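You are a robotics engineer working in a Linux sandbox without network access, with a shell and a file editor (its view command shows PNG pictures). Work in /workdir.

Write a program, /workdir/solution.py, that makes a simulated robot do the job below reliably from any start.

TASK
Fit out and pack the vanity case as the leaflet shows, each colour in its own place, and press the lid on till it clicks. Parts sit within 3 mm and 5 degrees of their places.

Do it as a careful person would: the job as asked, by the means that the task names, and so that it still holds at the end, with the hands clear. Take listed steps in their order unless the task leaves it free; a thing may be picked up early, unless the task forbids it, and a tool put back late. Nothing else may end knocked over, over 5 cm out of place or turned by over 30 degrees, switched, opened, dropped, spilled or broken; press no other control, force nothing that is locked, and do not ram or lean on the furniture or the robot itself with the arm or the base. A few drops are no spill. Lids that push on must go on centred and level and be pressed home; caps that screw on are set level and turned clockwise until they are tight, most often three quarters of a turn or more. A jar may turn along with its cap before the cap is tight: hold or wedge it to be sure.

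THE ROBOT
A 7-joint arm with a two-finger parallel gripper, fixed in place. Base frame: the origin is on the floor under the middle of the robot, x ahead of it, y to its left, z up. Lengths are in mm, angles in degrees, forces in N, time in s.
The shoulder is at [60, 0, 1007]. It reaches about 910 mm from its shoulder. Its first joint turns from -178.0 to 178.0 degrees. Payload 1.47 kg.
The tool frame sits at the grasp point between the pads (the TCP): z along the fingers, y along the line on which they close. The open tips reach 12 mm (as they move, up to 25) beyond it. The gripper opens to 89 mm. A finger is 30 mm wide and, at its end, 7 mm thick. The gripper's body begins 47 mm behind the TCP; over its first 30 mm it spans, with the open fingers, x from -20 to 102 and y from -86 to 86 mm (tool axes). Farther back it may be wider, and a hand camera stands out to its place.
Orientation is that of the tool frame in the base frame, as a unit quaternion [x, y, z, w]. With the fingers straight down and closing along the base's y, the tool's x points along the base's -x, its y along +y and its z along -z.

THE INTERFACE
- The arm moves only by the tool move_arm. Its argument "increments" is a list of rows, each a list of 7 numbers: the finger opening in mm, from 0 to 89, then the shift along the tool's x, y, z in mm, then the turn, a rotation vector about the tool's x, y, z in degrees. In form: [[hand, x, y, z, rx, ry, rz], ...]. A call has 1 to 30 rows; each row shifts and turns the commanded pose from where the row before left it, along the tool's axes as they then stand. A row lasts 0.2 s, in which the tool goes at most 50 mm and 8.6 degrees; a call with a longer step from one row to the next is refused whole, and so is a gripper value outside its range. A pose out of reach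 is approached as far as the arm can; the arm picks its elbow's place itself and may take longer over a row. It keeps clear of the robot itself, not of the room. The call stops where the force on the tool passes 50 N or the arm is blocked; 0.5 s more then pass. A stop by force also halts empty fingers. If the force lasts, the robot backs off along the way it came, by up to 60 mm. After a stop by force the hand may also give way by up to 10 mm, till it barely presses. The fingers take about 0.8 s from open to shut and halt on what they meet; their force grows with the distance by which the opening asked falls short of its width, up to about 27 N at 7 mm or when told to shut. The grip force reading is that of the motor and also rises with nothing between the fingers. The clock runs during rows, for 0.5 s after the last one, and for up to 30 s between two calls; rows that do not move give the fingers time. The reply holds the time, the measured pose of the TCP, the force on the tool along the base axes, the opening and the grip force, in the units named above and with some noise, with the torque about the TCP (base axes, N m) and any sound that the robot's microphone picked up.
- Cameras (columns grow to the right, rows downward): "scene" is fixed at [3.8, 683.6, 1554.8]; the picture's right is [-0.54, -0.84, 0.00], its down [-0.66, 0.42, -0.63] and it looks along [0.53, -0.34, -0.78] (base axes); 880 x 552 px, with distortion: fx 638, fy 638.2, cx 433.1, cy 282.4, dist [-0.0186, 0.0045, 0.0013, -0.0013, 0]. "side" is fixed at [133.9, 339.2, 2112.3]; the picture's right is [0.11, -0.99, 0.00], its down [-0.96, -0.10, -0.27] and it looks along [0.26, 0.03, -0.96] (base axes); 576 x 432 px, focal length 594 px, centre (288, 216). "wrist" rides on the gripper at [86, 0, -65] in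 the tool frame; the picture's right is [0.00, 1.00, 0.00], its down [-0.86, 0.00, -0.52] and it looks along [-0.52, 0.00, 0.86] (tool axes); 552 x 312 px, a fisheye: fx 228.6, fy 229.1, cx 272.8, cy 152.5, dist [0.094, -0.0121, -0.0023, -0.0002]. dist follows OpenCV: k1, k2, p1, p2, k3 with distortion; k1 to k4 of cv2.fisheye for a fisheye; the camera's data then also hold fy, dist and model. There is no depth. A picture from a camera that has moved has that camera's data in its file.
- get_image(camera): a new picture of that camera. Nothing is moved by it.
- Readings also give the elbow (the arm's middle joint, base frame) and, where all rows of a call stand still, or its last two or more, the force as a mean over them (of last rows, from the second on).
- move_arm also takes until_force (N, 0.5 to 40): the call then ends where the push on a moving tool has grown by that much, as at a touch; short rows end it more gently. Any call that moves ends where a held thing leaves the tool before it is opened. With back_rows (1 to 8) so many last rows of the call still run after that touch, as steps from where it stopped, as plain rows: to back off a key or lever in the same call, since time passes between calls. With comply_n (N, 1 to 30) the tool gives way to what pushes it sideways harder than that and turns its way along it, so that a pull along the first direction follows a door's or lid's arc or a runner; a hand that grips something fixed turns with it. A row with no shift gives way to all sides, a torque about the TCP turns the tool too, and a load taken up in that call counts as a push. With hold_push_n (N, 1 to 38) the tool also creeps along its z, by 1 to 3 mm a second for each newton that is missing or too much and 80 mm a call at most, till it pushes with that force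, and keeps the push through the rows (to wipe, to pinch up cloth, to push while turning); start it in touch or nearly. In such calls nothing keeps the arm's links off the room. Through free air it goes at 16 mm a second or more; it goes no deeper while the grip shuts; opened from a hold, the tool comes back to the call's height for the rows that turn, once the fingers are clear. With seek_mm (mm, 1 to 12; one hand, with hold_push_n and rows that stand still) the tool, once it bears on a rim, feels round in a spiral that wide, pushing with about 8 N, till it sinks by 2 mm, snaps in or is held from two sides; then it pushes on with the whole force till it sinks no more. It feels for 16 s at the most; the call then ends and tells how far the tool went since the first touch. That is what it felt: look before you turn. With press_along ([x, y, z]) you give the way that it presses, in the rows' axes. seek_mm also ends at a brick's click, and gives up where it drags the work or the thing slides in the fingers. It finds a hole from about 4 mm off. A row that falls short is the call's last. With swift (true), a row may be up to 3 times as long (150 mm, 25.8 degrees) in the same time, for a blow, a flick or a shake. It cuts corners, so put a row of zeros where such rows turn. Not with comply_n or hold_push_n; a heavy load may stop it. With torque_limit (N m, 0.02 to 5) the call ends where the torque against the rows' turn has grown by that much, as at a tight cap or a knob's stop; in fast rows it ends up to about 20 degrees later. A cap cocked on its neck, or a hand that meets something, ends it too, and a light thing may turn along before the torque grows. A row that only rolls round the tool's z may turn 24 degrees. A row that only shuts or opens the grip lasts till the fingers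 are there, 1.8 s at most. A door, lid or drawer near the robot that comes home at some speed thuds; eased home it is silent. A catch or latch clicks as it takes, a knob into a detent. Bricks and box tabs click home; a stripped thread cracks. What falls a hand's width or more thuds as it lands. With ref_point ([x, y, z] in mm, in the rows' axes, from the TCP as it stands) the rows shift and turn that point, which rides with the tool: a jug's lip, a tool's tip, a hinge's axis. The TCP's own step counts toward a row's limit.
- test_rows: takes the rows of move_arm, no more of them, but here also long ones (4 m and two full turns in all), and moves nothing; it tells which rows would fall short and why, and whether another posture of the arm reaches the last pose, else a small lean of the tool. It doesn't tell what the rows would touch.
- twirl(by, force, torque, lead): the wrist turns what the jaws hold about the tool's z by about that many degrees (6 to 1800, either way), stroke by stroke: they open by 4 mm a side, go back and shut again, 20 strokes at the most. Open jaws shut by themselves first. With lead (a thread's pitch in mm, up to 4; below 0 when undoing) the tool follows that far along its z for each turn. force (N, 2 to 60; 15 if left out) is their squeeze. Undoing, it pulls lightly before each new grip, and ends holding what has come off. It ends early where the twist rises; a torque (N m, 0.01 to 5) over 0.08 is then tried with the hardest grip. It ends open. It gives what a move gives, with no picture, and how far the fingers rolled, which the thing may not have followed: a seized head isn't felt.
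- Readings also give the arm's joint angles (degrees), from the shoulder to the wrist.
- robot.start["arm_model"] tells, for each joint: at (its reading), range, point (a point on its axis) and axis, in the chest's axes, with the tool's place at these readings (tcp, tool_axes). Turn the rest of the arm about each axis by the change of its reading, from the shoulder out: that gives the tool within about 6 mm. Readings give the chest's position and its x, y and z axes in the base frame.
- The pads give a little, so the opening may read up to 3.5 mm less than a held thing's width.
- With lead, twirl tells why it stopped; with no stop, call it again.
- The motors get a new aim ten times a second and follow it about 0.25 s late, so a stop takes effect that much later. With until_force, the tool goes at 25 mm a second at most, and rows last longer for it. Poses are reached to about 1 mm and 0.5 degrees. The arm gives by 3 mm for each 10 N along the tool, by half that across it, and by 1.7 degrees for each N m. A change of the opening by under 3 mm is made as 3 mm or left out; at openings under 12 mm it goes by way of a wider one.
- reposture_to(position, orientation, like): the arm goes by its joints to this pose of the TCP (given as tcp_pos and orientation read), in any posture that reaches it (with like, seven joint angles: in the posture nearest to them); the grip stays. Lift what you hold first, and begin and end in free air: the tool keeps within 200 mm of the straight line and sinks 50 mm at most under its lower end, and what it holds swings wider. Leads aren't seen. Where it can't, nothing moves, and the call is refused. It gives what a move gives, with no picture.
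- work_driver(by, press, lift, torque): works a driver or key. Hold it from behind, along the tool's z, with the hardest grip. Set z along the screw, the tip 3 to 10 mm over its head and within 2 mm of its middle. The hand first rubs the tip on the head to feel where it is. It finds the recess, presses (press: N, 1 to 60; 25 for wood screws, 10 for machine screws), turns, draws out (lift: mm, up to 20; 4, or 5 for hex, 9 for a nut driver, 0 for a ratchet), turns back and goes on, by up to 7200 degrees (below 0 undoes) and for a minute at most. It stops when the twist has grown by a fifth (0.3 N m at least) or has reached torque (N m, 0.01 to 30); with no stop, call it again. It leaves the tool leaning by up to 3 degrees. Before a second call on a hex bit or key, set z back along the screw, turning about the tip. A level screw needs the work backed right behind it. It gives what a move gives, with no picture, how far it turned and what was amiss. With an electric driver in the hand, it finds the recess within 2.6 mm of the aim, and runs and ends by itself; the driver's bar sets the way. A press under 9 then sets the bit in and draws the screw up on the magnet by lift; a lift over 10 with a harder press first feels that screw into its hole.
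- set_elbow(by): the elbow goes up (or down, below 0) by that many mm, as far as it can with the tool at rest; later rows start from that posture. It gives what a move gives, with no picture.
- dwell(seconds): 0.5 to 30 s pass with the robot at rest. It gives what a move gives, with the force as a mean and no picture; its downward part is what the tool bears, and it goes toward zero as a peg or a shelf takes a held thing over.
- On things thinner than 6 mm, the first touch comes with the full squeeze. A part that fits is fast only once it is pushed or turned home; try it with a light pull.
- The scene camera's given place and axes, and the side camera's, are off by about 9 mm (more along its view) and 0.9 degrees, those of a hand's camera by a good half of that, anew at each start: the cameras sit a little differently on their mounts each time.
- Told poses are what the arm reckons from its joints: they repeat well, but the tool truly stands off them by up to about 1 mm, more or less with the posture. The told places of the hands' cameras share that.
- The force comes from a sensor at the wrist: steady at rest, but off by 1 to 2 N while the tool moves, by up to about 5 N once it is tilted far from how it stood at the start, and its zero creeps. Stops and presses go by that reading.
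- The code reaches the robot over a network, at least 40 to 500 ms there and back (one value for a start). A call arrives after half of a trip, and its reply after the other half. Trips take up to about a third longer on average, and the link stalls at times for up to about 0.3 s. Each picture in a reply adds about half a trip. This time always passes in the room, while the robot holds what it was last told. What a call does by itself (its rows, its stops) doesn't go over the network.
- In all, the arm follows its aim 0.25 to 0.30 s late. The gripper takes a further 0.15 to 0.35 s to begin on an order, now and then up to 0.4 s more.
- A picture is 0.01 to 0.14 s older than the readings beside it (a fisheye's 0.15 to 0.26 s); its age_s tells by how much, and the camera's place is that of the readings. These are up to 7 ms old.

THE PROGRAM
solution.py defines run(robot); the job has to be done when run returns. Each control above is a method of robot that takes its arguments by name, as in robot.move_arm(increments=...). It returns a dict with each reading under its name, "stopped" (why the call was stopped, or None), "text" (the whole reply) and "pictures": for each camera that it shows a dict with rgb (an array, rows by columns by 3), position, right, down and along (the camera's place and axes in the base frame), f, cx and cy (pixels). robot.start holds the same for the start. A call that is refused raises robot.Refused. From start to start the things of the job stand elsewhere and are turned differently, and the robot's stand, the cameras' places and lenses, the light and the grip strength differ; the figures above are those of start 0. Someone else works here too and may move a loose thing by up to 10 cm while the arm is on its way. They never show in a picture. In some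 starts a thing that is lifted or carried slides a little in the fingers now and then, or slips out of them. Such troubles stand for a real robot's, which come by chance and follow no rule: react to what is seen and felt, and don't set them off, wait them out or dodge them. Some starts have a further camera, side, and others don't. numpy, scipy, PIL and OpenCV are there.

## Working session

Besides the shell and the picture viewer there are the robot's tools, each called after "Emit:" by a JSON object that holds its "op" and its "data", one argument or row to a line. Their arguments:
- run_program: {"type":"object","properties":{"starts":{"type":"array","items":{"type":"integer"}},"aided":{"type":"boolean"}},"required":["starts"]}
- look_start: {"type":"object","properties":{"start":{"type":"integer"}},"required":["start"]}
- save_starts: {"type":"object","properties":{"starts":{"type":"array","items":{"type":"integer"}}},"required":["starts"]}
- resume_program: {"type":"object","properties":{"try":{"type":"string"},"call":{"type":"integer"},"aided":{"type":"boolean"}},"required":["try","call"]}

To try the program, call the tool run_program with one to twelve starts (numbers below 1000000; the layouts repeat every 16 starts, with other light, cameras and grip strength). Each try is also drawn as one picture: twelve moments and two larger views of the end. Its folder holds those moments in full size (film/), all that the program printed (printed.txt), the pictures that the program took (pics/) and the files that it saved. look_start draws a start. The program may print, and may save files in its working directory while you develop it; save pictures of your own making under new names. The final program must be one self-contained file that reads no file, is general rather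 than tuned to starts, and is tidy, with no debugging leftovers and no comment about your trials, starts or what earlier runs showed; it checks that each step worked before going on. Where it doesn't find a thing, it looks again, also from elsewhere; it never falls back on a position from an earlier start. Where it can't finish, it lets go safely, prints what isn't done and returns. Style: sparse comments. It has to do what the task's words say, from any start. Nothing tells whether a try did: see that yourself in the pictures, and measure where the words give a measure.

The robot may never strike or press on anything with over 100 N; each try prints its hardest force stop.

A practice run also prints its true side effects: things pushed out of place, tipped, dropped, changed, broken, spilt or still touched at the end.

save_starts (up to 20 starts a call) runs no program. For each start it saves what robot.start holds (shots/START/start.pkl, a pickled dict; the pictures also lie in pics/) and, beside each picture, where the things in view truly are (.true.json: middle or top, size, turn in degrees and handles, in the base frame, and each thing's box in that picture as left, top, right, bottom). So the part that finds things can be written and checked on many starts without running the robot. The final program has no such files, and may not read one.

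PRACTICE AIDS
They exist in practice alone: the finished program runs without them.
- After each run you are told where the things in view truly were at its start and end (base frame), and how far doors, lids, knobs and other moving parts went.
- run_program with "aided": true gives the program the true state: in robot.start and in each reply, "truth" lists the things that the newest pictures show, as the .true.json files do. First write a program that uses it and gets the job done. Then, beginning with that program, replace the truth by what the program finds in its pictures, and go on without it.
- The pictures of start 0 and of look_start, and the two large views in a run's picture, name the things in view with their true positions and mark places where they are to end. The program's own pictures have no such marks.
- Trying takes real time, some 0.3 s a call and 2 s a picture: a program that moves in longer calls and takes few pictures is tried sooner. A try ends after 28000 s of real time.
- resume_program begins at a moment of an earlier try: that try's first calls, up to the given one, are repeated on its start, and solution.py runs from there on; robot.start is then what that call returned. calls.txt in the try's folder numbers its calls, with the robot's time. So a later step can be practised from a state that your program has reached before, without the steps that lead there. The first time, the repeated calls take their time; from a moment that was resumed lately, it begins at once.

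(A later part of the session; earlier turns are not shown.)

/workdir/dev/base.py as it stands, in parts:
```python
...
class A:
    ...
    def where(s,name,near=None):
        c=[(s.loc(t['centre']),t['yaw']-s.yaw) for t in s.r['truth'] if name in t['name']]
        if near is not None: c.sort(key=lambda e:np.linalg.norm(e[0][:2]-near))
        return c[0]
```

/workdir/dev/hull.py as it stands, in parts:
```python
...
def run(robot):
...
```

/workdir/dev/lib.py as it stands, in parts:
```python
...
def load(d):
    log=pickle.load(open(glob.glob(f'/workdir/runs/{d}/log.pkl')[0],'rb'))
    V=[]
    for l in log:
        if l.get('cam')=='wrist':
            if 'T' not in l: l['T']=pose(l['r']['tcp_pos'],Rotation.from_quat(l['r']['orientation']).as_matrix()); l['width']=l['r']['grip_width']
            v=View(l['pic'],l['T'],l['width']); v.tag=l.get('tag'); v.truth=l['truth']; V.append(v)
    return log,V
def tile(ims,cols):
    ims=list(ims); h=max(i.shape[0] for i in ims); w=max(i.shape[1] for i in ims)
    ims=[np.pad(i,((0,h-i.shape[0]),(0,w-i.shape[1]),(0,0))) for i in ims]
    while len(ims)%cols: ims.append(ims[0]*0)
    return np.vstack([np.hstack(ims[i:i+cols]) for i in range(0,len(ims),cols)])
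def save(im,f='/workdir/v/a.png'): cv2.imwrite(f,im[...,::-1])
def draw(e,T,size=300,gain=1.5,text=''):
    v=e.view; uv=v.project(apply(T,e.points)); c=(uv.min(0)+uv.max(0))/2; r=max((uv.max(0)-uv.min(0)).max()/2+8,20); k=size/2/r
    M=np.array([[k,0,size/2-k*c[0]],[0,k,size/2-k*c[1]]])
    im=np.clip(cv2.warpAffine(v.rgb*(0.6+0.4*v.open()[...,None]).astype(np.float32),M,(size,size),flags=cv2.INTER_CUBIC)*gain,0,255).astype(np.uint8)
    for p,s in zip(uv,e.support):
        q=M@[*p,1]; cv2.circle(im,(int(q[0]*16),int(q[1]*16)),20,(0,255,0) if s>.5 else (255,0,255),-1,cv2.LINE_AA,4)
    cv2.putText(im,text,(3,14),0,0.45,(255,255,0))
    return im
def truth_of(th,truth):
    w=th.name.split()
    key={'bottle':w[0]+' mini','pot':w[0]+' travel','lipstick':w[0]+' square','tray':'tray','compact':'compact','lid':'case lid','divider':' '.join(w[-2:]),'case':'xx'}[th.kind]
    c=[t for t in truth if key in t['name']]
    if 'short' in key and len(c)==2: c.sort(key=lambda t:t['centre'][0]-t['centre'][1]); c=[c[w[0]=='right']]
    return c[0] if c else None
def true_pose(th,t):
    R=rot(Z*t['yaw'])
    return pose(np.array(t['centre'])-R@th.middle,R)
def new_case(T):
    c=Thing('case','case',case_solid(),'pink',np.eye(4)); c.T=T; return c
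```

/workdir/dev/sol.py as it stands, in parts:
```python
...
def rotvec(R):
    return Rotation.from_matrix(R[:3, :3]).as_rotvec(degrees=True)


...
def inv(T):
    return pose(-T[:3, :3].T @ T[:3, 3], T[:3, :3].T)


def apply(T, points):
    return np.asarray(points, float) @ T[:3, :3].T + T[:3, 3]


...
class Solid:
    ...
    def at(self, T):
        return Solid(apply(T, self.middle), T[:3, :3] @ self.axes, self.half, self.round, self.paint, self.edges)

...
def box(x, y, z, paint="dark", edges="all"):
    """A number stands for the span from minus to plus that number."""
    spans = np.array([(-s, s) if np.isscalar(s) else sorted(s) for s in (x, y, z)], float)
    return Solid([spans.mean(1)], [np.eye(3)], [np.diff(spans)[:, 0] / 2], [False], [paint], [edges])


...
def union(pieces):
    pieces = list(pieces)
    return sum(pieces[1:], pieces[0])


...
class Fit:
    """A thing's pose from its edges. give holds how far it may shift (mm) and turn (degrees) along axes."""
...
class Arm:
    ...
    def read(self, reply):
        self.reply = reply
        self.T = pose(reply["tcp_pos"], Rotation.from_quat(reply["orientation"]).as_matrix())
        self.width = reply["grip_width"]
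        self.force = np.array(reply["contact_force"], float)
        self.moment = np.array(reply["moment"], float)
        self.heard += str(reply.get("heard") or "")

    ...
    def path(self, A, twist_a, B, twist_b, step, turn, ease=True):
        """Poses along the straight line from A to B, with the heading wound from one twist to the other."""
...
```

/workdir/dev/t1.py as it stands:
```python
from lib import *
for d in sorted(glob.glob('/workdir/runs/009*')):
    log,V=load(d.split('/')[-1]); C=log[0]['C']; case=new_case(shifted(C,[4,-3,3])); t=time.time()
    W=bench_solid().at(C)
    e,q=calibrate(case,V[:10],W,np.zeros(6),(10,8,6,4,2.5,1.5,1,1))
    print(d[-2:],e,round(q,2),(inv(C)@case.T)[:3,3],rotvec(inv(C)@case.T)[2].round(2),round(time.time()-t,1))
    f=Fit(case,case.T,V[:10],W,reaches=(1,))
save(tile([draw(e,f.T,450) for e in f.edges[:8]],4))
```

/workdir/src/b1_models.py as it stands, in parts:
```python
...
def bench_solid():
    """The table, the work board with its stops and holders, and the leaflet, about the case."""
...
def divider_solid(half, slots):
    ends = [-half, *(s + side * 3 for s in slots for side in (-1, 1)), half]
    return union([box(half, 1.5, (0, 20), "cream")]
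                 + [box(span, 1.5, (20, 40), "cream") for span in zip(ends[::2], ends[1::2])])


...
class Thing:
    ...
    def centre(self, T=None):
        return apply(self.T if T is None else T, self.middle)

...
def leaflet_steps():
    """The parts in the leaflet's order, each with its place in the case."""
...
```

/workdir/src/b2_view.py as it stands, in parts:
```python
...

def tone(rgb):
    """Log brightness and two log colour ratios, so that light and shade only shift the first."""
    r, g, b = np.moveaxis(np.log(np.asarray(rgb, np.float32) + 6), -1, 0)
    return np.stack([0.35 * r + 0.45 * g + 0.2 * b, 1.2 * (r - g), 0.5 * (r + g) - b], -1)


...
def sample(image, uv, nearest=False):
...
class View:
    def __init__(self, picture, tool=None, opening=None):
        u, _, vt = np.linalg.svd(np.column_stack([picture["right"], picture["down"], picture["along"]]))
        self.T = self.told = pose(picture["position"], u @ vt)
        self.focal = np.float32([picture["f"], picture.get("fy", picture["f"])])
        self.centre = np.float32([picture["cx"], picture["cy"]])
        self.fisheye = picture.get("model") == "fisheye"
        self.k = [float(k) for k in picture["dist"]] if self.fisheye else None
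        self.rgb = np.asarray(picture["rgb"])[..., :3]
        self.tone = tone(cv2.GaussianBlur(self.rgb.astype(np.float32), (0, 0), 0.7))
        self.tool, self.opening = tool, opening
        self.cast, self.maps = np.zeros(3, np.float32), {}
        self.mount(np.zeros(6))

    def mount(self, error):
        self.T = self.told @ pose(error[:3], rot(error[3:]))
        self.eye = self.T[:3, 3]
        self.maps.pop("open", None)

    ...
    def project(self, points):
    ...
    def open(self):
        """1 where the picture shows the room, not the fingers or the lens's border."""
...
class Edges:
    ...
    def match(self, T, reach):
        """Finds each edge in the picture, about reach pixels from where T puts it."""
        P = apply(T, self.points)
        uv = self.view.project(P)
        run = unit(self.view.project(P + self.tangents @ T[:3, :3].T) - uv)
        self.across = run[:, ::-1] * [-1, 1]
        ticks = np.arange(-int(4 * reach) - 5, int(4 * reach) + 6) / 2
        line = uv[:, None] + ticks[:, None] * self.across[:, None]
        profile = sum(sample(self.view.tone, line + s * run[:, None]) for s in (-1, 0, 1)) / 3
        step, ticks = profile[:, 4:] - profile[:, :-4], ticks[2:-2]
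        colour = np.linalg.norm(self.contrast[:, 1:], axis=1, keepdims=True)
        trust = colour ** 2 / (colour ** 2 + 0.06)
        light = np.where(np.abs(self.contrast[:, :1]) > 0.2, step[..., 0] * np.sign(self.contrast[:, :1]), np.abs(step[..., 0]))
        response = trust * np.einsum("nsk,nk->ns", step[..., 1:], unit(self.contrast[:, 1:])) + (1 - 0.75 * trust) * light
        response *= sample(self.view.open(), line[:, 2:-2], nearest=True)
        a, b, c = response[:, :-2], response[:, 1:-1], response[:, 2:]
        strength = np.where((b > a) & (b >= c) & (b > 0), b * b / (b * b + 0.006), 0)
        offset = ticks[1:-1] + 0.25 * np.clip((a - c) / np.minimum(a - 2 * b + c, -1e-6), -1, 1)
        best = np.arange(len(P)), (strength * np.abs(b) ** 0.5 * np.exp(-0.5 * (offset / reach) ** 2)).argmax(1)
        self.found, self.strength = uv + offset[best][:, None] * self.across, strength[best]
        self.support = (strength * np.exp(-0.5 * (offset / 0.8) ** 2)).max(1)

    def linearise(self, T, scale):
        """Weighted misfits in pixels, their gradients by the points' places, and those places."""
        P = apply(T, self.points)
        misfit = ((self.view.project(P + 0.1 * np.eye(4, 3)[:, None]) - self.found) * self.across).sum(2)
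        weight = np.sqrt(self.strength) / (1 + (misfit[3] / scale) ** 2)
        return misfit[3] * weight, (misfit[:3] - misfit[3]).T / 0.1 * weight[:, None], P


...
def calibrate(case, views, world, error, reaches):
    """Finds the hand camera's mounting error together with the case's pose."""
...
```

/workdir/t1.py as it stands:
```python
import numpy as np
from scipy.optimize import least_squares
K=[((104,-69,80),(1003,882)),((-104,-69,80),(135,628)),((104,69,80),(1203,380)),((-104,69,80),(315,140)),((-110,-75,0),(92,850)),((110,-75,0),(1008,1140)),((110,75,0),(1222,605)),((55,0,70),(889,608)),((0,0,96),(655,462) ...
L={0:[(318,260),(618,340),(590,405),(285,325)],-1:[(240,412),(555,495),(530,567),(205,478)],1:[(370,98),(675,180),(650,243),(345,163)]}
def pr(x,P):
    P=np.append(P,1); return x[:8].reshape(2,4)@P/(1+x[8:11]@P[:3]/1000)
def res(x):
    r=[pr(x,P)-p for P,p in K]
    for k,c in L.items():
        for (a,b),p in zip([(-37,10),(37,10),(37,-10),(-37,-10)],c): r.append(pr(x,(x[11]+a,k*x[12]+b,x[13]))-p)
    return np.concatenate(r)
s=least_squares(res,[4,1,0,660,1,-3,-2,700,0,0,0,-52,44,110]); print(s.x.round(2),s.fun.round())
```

View /workdir/v/a.png

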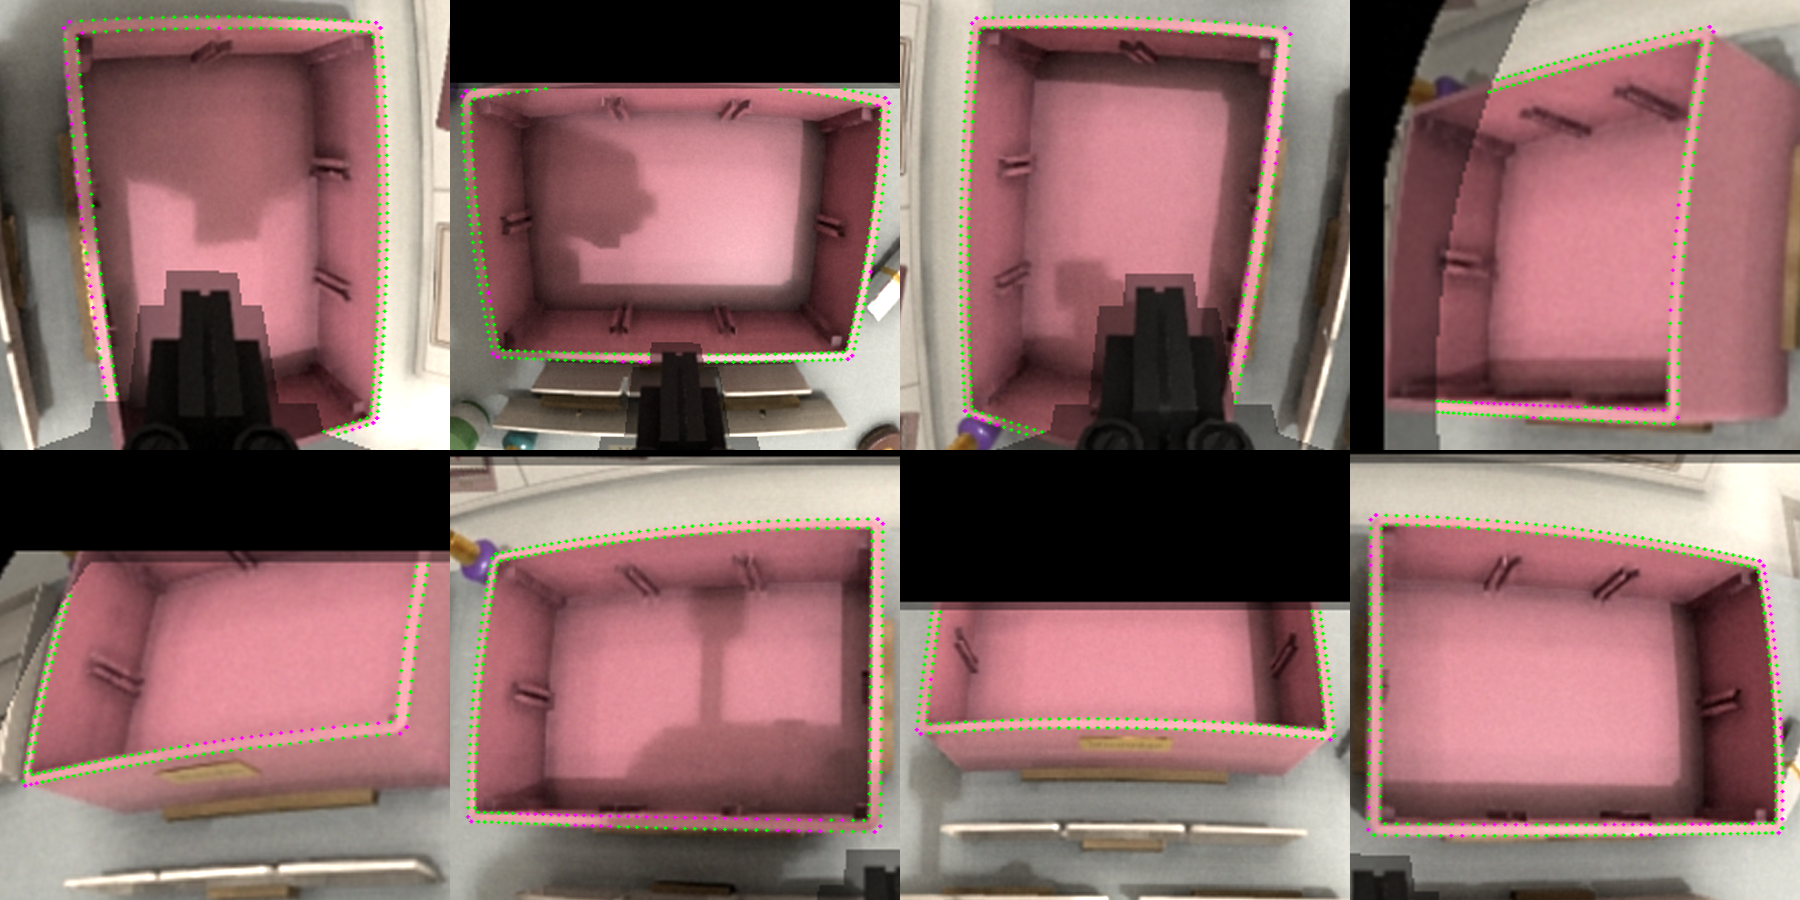

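```bash
cd /workdir; cat >> dev/lib.py <<'E'
def prepared(d):
    log,V=load(d); C=log[0]['C']; case=new_case(C)
    import os
    f=f'/workdir/runs/{d}/cal.pkl'
    if os.path.exists(f): e,case.T=pickle.load(open(f,'rb'))
    else:
        e,q=calibrate(case,V[:10],bench_solid().at(C),np.zeros(6),(10,8,6,4,2.5,1.5,1,1)); pickle.dump((e,case.T),open(f,'wb'))
    for v in V: v.mount(e)
    return log,V,case
RUNS=[d.split('/')[-1] for d in sorted(glob.glob('/workdir/runs/009*'))]
E
cat > dev/t2.py <<'E'
from lib import *
for d in RUNS[:4]:
    log,V,case=prepared(d); W=bench_solid().at(case.T)
    print(d)
    for v in V[:10]:
        f=Fit(case,case.T,[v],W,give=(5,5,5,.02,.02,1),about=apply(case.T,70*Z),reaches=(1.5,1,1))
        D=inv(case.T)@f.T
        if f.count>120: print('  ',apply(inv(case.T),v.eye).round(),D[:3,3],rotvec(D)[2].round(2),f.count,round(f.quality,2),f.doubt[:3])
    f=Fit(case,case.T,V[:10],W,reaches=(1.5,1,1)); print('  free',rotvec(inv(case.T)@f.T))
    r={}
    for e in f.edges:
        m,g,P=e.linearise(f.T,1); L=e.points
        out=np.where((abs(e.tangents[:,0])>.9)[:,None],np.sign(L[:,1:2])*Y,np.sign(L[:,:1])*X); gg=(g*(out@f.T[:3,:3].T)).sum(1)
        dim=(L*out).sum(1).round()
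        for k in np.unique(dim): r.setdefault(k,[]).extend((-m/gg)[(dim==k)&(e.support>.4)])
    print('  ',{int(k):round(float(np.median(x)),2) for k,x in r.items() if len(x)>20})
E
python3 dev/t2.py
```

```text
009_start16
   [-63. -68. 263.] [-0.08  0.24 -0.5 ] 0.01 242 0.67 [0.21 0.23 0.37]
   [  4.  24. 232.] [ 0.15 -0.01 -0.02] -0.06 234 0.7 [0.16 0.16 0.2 ]
   [ 65. -71. 262.] [-0.03  0.34 -0.52] 0.07 241 0.69 [0.23 0.2  0.38]
   [333. -57. 293.] [-0.29 -0.21 -0.61] 0.14 183 0.56 [0.63 0.81 0.83]
   [ 223. -165.  292.] [-0.36  0.52 -0.44] -0.08 162 0.69 [0.38 0.85 1.02]
   [113. -55. 292.] [-0.46 -0.09 -0.23] 0.04 304 0.66 [0.2  0.25 0.36]
   [   3. -166.  292.] [-0.41  0.22  0.19] 0.01 152 0.63 [0.34 0.36 0.65]
   [-107.  -55.  293.] [-0.01  0.05 -0.29] 0.01 304 0.66 [0.24 0.2  0.37]
   [-216. -166.  293.] [ 0.83  0.98 -1.81] 0.15 157 0.57 [0.84 0.4  1.02]
   [-327.  -56.  292.] [ 0.76 -0.42  0.41] -0.1 175 0.55 [0.82 0.62 0.85]
  free [-0.27  0.02  0.  ]
   {70: -0.17, 75: 0.23, 105: -0.4, 110: 0.35}
009_start17
   [-61. -73. 262.] [ 0.23 -0.04 -0.2 ] -0.1 239 0.61 [0.22 0.25 0.39]
   [ -2.  21. 234.] [-0.02 -0.   -0.01] 0.04 211 0.65 [0.2  0.2  0.23]
   [ 60. -70. 264.] [-0.21  0.25 -0.51] 0.1 234 0.65 [0.24 0.21 0.39]
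   [328. -61. 292.] [ 0.31 -0.95  0.04] 0.08 188 0.54 [0.62 0.8  0.82]
   [ 218. -172.  293.] [ 0.05  0.3  -0.1 ] -0.01 160 0.7 [0.37 0.85 1.01]
   [109. -61. 293.] [-0.12 -0.27  0.29] 0.02 304 0.6 [0.21 0.27 0.4 ]
   [  -2. -171.  293.] [-0.42  0.3   1.11] -0.09 149 0.64 [0.36 0.37 0.68]
   [-111.  -60.  293.] [ 0.33  0.16 -0.5 ] -0.04 304 0.56 [0.3  0.23 0.43]
   [-221. -172.  293.] [ 0.92  0.64 -1.93] 0.01 149 0.62 [0.94 0.42 1.14]
   [-333.  -61.  293.] [-0.01 -0.38  0.68] -0.17 172 0.53 [0.87 0.68 0.89]
  free [-0.3   0.11  0.01]
   {70: -0.21, 75: 0.24, 105: -0.32, 110: 0.29}
009_start19
   [-61. -71. 257.] [-0.26 -0.04 -0.17] -0.12 241 0.71 [0.2  0.22 0.33]
   [  1.  21. 228.] [0.14 0.06 0.14] 0.04 207 0.71 [0.18 0.19 0.21]
   [ 61. -70. 257.] [-0.12  0.18 -0.09] -0.09 240 0.77 [0.21 0.18 0.33]
   [330. -60. 289.] [-0.24 -0.25 -0.1 ] 0.04 172 0.68 [0.56 0.77 0.76]
   [ 220. -169.  288.] [ 0.02  0.3  -0.4 ] 0.01 148 0.76 [0.36 0.89 1.09]
   [109. -60. 289.] [ 0.26 -0.16  0.09] -0.06 304 0.69 [0.19 0.24 0.34]
   [   1. -169.  288.] [-0.17 -0.1   0.54] 0.06 150 0.68 [0.32 0.36 0.63]
   [-111.  -59.  288.] [-0.23 -0.08  0.14] 0.05 304 0.68 [0.24 0.19 0.35]
   [-220. -170.  287.] [ 0.24  0.55 -0.86] 0.24 153 0.71 [0.85 0.36 1.01]
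   [-330.  -60.  288.] [ 0.47 -0.11 -0.28] -0.02 178 0.64 [0.79 0.58 0.79]
  free [-0.09 -0.02 -0.  ]
   {70: -0.08, 75: 0.17, 105: -0.27, 110: 0.26}
009_start20
   [-60. -67. 257.] [-0.35 -0.06  0.16] -0.11 236 0.73 [0.19 0.21 0.33]
   [  2.  20. 228.] [-0.03  0.12  0.2 ] 0.0 209 0.77 [0.17 0.18 0.2 ]
   [ 60. -72. 256.] [0.06 0.12 0.03] -0.01 241 0.81 [0.19 0.17 0.32]
   [332. -61. 288.] [-0.15 -0.23 -0.31] 0.11 167 0.69 [0.57 0.79 0.77]
   [ 222. -170.  287.] [-0.52  0.36 -0.63] -0.05 152 0.74 [0.35 0.87 1.04]
   [112. -60. 287.] [ 0.16 -0.11 -0.04] -0.03 304 0.72 [0.18 0.23 0.33]
   [   2. -170.  287.] [ 0.11 -0.3   0.59] 0.1 150 0.74 [0.3  0.35 0.59]
   [-108.  -60.  286.] [ 0.09  0.08 -0.17] -0.01 304 0.75 [0.22 0.18 0.32]
   [-218. -169.  287.] [ 0.44  0.43 -0.81] 0.12 156 0.63 [0.87 0.39 1.01]
   [-327.  -60.  287.] [ 0.36 -0.22 -0.46] -0.08 180 0.65 [0.75 0.54 0.75]
  free [-0.01  0.   -0.  ]
   {70: -0.13, 75: 0.13, 105: -0.16, 110: 0.3}/workdir/dev/t2.py:15: RuntimeWarning: invalid value encountered in divide
  for k in np.unique(dim): r.setdefault(k,[]).extend((-m/gg)[(dim==k)&(e.support>.4)])
```

```bash
cd /workdir; cat >> dev/lib.py <<'E'
def nearest(V,c,n=4):
    ok=[v for v in V if sample(v.open(),v.project(c[None]),True)[0]]
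    return sorted(ok,key=lambda v:np.linalg.norm(v.eye-c))[:n]
def true_world(log,V,case):
    things=list(leaflet_steps()); tr={}
    for th in things:
        t=truth_of(th,log[0]['truth']); th.t=t; th.T=true_pose(th,t)
        if th.kind=='divider' : pass
    return things
def others(things,case,th):
    return union([bench_solid().at(case.T),case.solid.at(case.T)]+[t.solid.at(t.T) for t in things if t is not th and t.T is not None])
E
cat > dev/t3.py <<'E'
from lib import *
d=RUNS[int(sys.argv[1])]
log,V,case=prepared(d); things=true_world(log,V,case); ims=[]
for th in things:
    if th.t.get('tilt',0) not in (0,90): continue
    t=time.time(); f=Fit(th,th.T,nearest(V,th.centre()),others(things,case,th))
    print(th.name,(th.centre(f.T)-th.centre()),rotvec(f.T@inv(th.T)),round(f.quality,2),f.count,f.doubt,round(time.time()-t,2))
    if th.name in ('long divider','left short divider','red bottle','teal bottle','green pot','yellow pot','tray','black lipstick','orange lipstick','silver lipstick','compact','lid'): ims+=[draw(e,f.T,310) for e in f.edges[:2]]
save(tile(ims,6))
E
python3 dev/t3.py 0
```

```text
long divider [ 0.95  1.5  -0.01] [ 5.07 -4.73 -0.  ] 0.52 612 [0.27 0.28 0.39 0.37 0.42 0.13] 0.28
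left short divider [1.2  1.99 0.18] [ 5.98 -5.03 -0.03] 0.5 540 [0.28 0.33 0.4  0.52 0.54 0.3 ] 0.08
right short divider [-1.31  3.31 -0.19] [ 4.37 -4.46  0.1 ] 0.5 513 [0.4  0.45 0.26 0.51 0.5  0.19] 0.1
red bottle [-1.77 -0.12  3.12] [1.07 3.51 7.85] 0.43 176 [0.48 0.46 0.91 1.29 1.24 5.34] 0.06
purple bottle [-1.18 -0.6   2.1 ] [  0.41   6.19 -20.06] 0.33 211 [0.5  0.34 0.94 1.55 1.12 8.83] 0.06
teal bottle [-2.03  0.45  1.05] [  4.29   5.   -17.73] 0.49 166 [0.64 0.4  0.88 1.13 1.48 5.56] 0.06
green pot [-0.48 -0.91  0.48] [-1.31  1.14  0.62] 0.35 471 [0.23 0.35 0.4  0.81 0.7  1.43] 0.08
blue pot [ 0.34 -1.12  1.54] [-1.92 -2.85  6.07] 0.33 397 [0.53 0.38 0.56 1.31 1.21 1.54] 0.06
yellow pot [-0.45 -0.76  1.57] [-1.63  1.3  -9.04] 0.44 455 [0.26 0.35 0.41 0.79 0.7  2.32] 0.07
tray [-0.3  -0.91  0.28] [-0.32  0.18 -0.16] 0.51 2223 [0.1  0.1  0.18 0.2  0.2  0.06] 0.25
black lipstick [-1.39 -0.45 -1.57] [-5.11  4.01 -0.96] 0.41 560 [0.24 0.21 0.35 0.96 1.   0.5 ] 0.1
orange lipstick [-0.04 -0.67 -0.88] [1.66 0.81 0.29] 0.5 526 [0.23 0.21 0.31 1.01 0.65 0.45] 0.08
silver lipstick [ 0.27  0.1  -1.04] [ 3.68 -3.16  0.78] 0.52 472 [0.28 0.26 0.36 1.3  1.77 0.42] 0.08
compact [-1.18 -0.57 -0.08] [-0.4  0.  11.1] 0.35 325 [0.38 0.33 0.5  1.18 1.04 1.56] 0.07
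lid [-0.18  1.15 -3.14] [-1.43  0.19 -0.11] 0.42 2054 [0.15 0.14 0.19 0.15 0.16 0.09] 0.34
```

View /workdir/v/a.png

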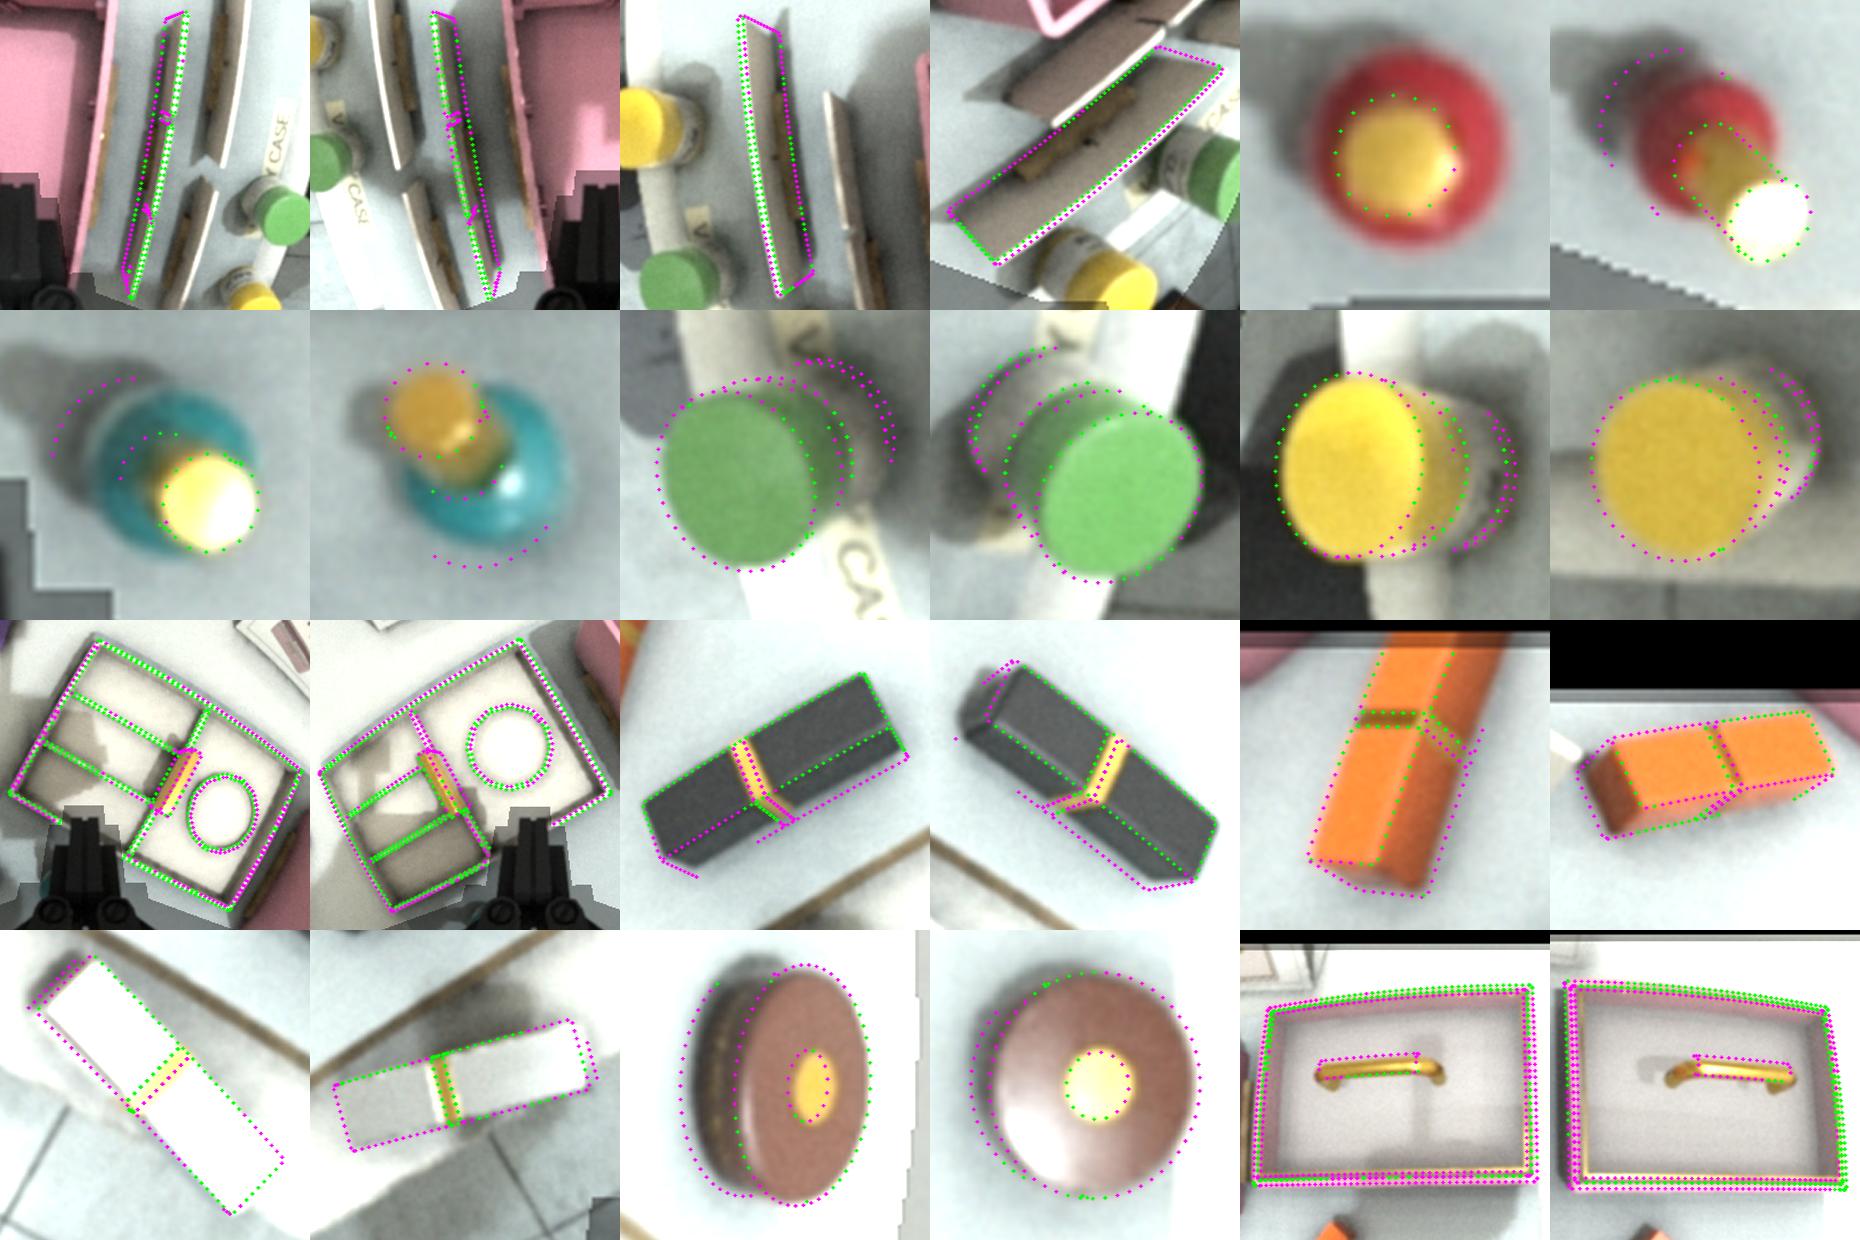

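```bash
cd /workdir; python3 - <<'E'
import re
s=open('src/b2_view.py').read()
s=s.replace('''def tone(rgb):
    """Log brightness and two log colour ratios, so that light and shade only shift the first."""
    r, g, b = np.moveaxis(np.log(np.asarray(rgb, np.float32) + 6), -1, 0)
    return np.stack([0.35 * r + 0.45 * g + 0.2 * b, 1.2 * (r - g), 0.5 * (r + g) - b], -1)
''','''MIX = np.float32([[0.35, 0.45, 0.2], [1.2, -1.2, 0], [0.5, 0.5, -1]]).T


def tone(rgb):
    """Log brightness and two log colour ratios, so that light and shade only shift the first."""
    return np.log(np.asarray(rgb, np.float32) + 6) @ MIX
''')
s=s.replace('''        self.rgb = np.asarray(picture["rgb"])[..., :3]
        self.tone = tone(cv2.GaussianBlur(self.rgb.astype(np.float32), (0, 0), 0.7))
''','''        self.rgb = cv2.GaussianBlur(np.float32(picture["rgb"])[..., :3], (0, 0), 0.6)
''')
s=s.replace('''        profile = sum(sample(self.view.tone, line + s * run[:, None]) for s in (-1, 0, 1)) / 3
        step, ticks = profile[:, 4:] - profile[:, :-4], ticks[2:-2]
''','''        profile = sum(sample(self.view.rgb, line + s * run[:, None]) for s in (-1, 0, 1)) / 3
        level = profile[:, np.abs(ticks) <= reach + 1].mean(1, keepdims=True) + 10
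        step, ticks = (profile[:, 4:] - profile[:, :-4]) / level @ MIX, ticks[2:-2]
''')
open('src/b2_view.py','w').write(s)
s=open('src/b1_models.py').read()
s=s.replace('''    return union([box(half, 1.5, (0, 20), "cream")]
                 + [box(span, 1.5, (20, 40), "cream") for span''','''    return union([box(half, 1.5, (0, 20), "cream", "")]
                 + [box(span, 1.5, (20, 40), "cream") for span''')
open('src/b1_models.py','w').write(s)
E
rm runs/009*/cal.pkl; python3 dev/t1.py;  python3 dev/t3.py 3
```

```text
16 [ 2.   -3.45 -2.05 -0.17 -0.31  0.44] 0.73 [-0.38 -0.71 -0.58] -0.01 2.1
17 [-1.62  0.65 -3.64 -0.46 -0.41  0.01] 0.7 [-0.44  0.44  0.6 ] -0.09 2.5
19 [ 0.11 -0.59  0.86  0.17  0.08 -0.51] 0.79 [-0.4  -0.29  1.14] 0.02 2.4
20 [ 2.81 -0.29  2.68  0.31  0.2   0.09] 0.8 [1.6  0.87 0.31] 0.01 1.6
21 [ 1.36  5.2  -8.79 -0.03 -0.3  -0.22] 0.72 [ 0.69 -0.84  0.38] -0.03 1.6
22 [-1.56  3.52 -0.13  0.23 -0.65 -0.07] 0.8 [0.33 1.57 1.31] -0.09 2.7
23 [ 1.94  3.15 -5.34  0.08  0.01  0.26] 0.8 [ 0.17 -1.35  0.77] -0.05 2.7
24 [-4.44  0.21 -4.62  0.47 -0.02 -0.7 ] 0.8 [ 0.44  0.56 -0.04] 0.01 2.4
long divider [-0.19 -3.13  0.43] [-6.2   6.35 -0.01] 0.8 413 [0.73 0.73 0.49 1.96 1.97 0.09] 0.39
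left short divider [ 0.78 -1.36  0.19] [-1.66  1.65  0.  ] 0.85 377 [0.66 0.78 0.27 1.95 1.96 0.21] 0.04
right short divider [ 0.5  -2.36 -0.28] [-2.78  2.94 -0.04] 0.79 424 [0.44 0.45 0.36 0.89 0.88 0.2 ] 0.11
red bottle [ 1.47 -0.17  2.1 ] [  3.42   0.98 -21.05] 0.45 180 [0.38 0.3  0.72 0.9  1.07 3.21] 0.09
purple bottle [ 1.67 -1.1   1.54] [  0.65   0.94 -12.98] 0.4 187 [0.3  0.34 0.8  0.88 0.85 3.71] 0.08
teal bottle [ 2.26 -0.48  0.15] [  2.15  -1.01 -13.59] 0.44 279 [0.26 0.19 0.43 0.56 0.76 2.24] 0.09
green pot [ 1.88 -1.05  0.84] [ 0.05 -0.51 -4.2 ] 0.6 463 [0.19 0.21 0.3  0.55 0.52 2.56] 0.12
yellow pot [ 1.72 -1.12 -0.02] [ 0.08 -0.73  5.53] 0.54 434 [0.24 0.23 0.28 0.6  0.56 1.04] 0.11
tray [ 1.24 -0.86 -0.11] [-0.02  0.09  0.01] 0.72 2220 [0.08 0.08 0.13 0.14 0.15 0.05] 0.31
black lipstick [ 1.69 -0.04 -1.4 ] [ 5.78 -7.26  0.56] 0.51 520 [0.29 0.21 0.41 1.13 1.13 0.58] 0.08
orange lipstick [ 1.47 -0.72 -0.61] [ 1.51 -1.2  -0.52] 0.54 569 [0.19 0.2  0.27 1.13 0.56 0.35] 0.1
silver lipstick [-0.31 -1.82 -3.12] [-9.79  6.22  0.18] 0.55 545 [0.25 0.26 0.46 1.39 1.35 0.35] 0.12
lid [ 1.17 -0.59 -0.72] [-0.1  -0.3  -0.08] 0.47 2217 [0.14 0.14 0.13 0.11 0.11 0.08] 0.27
```

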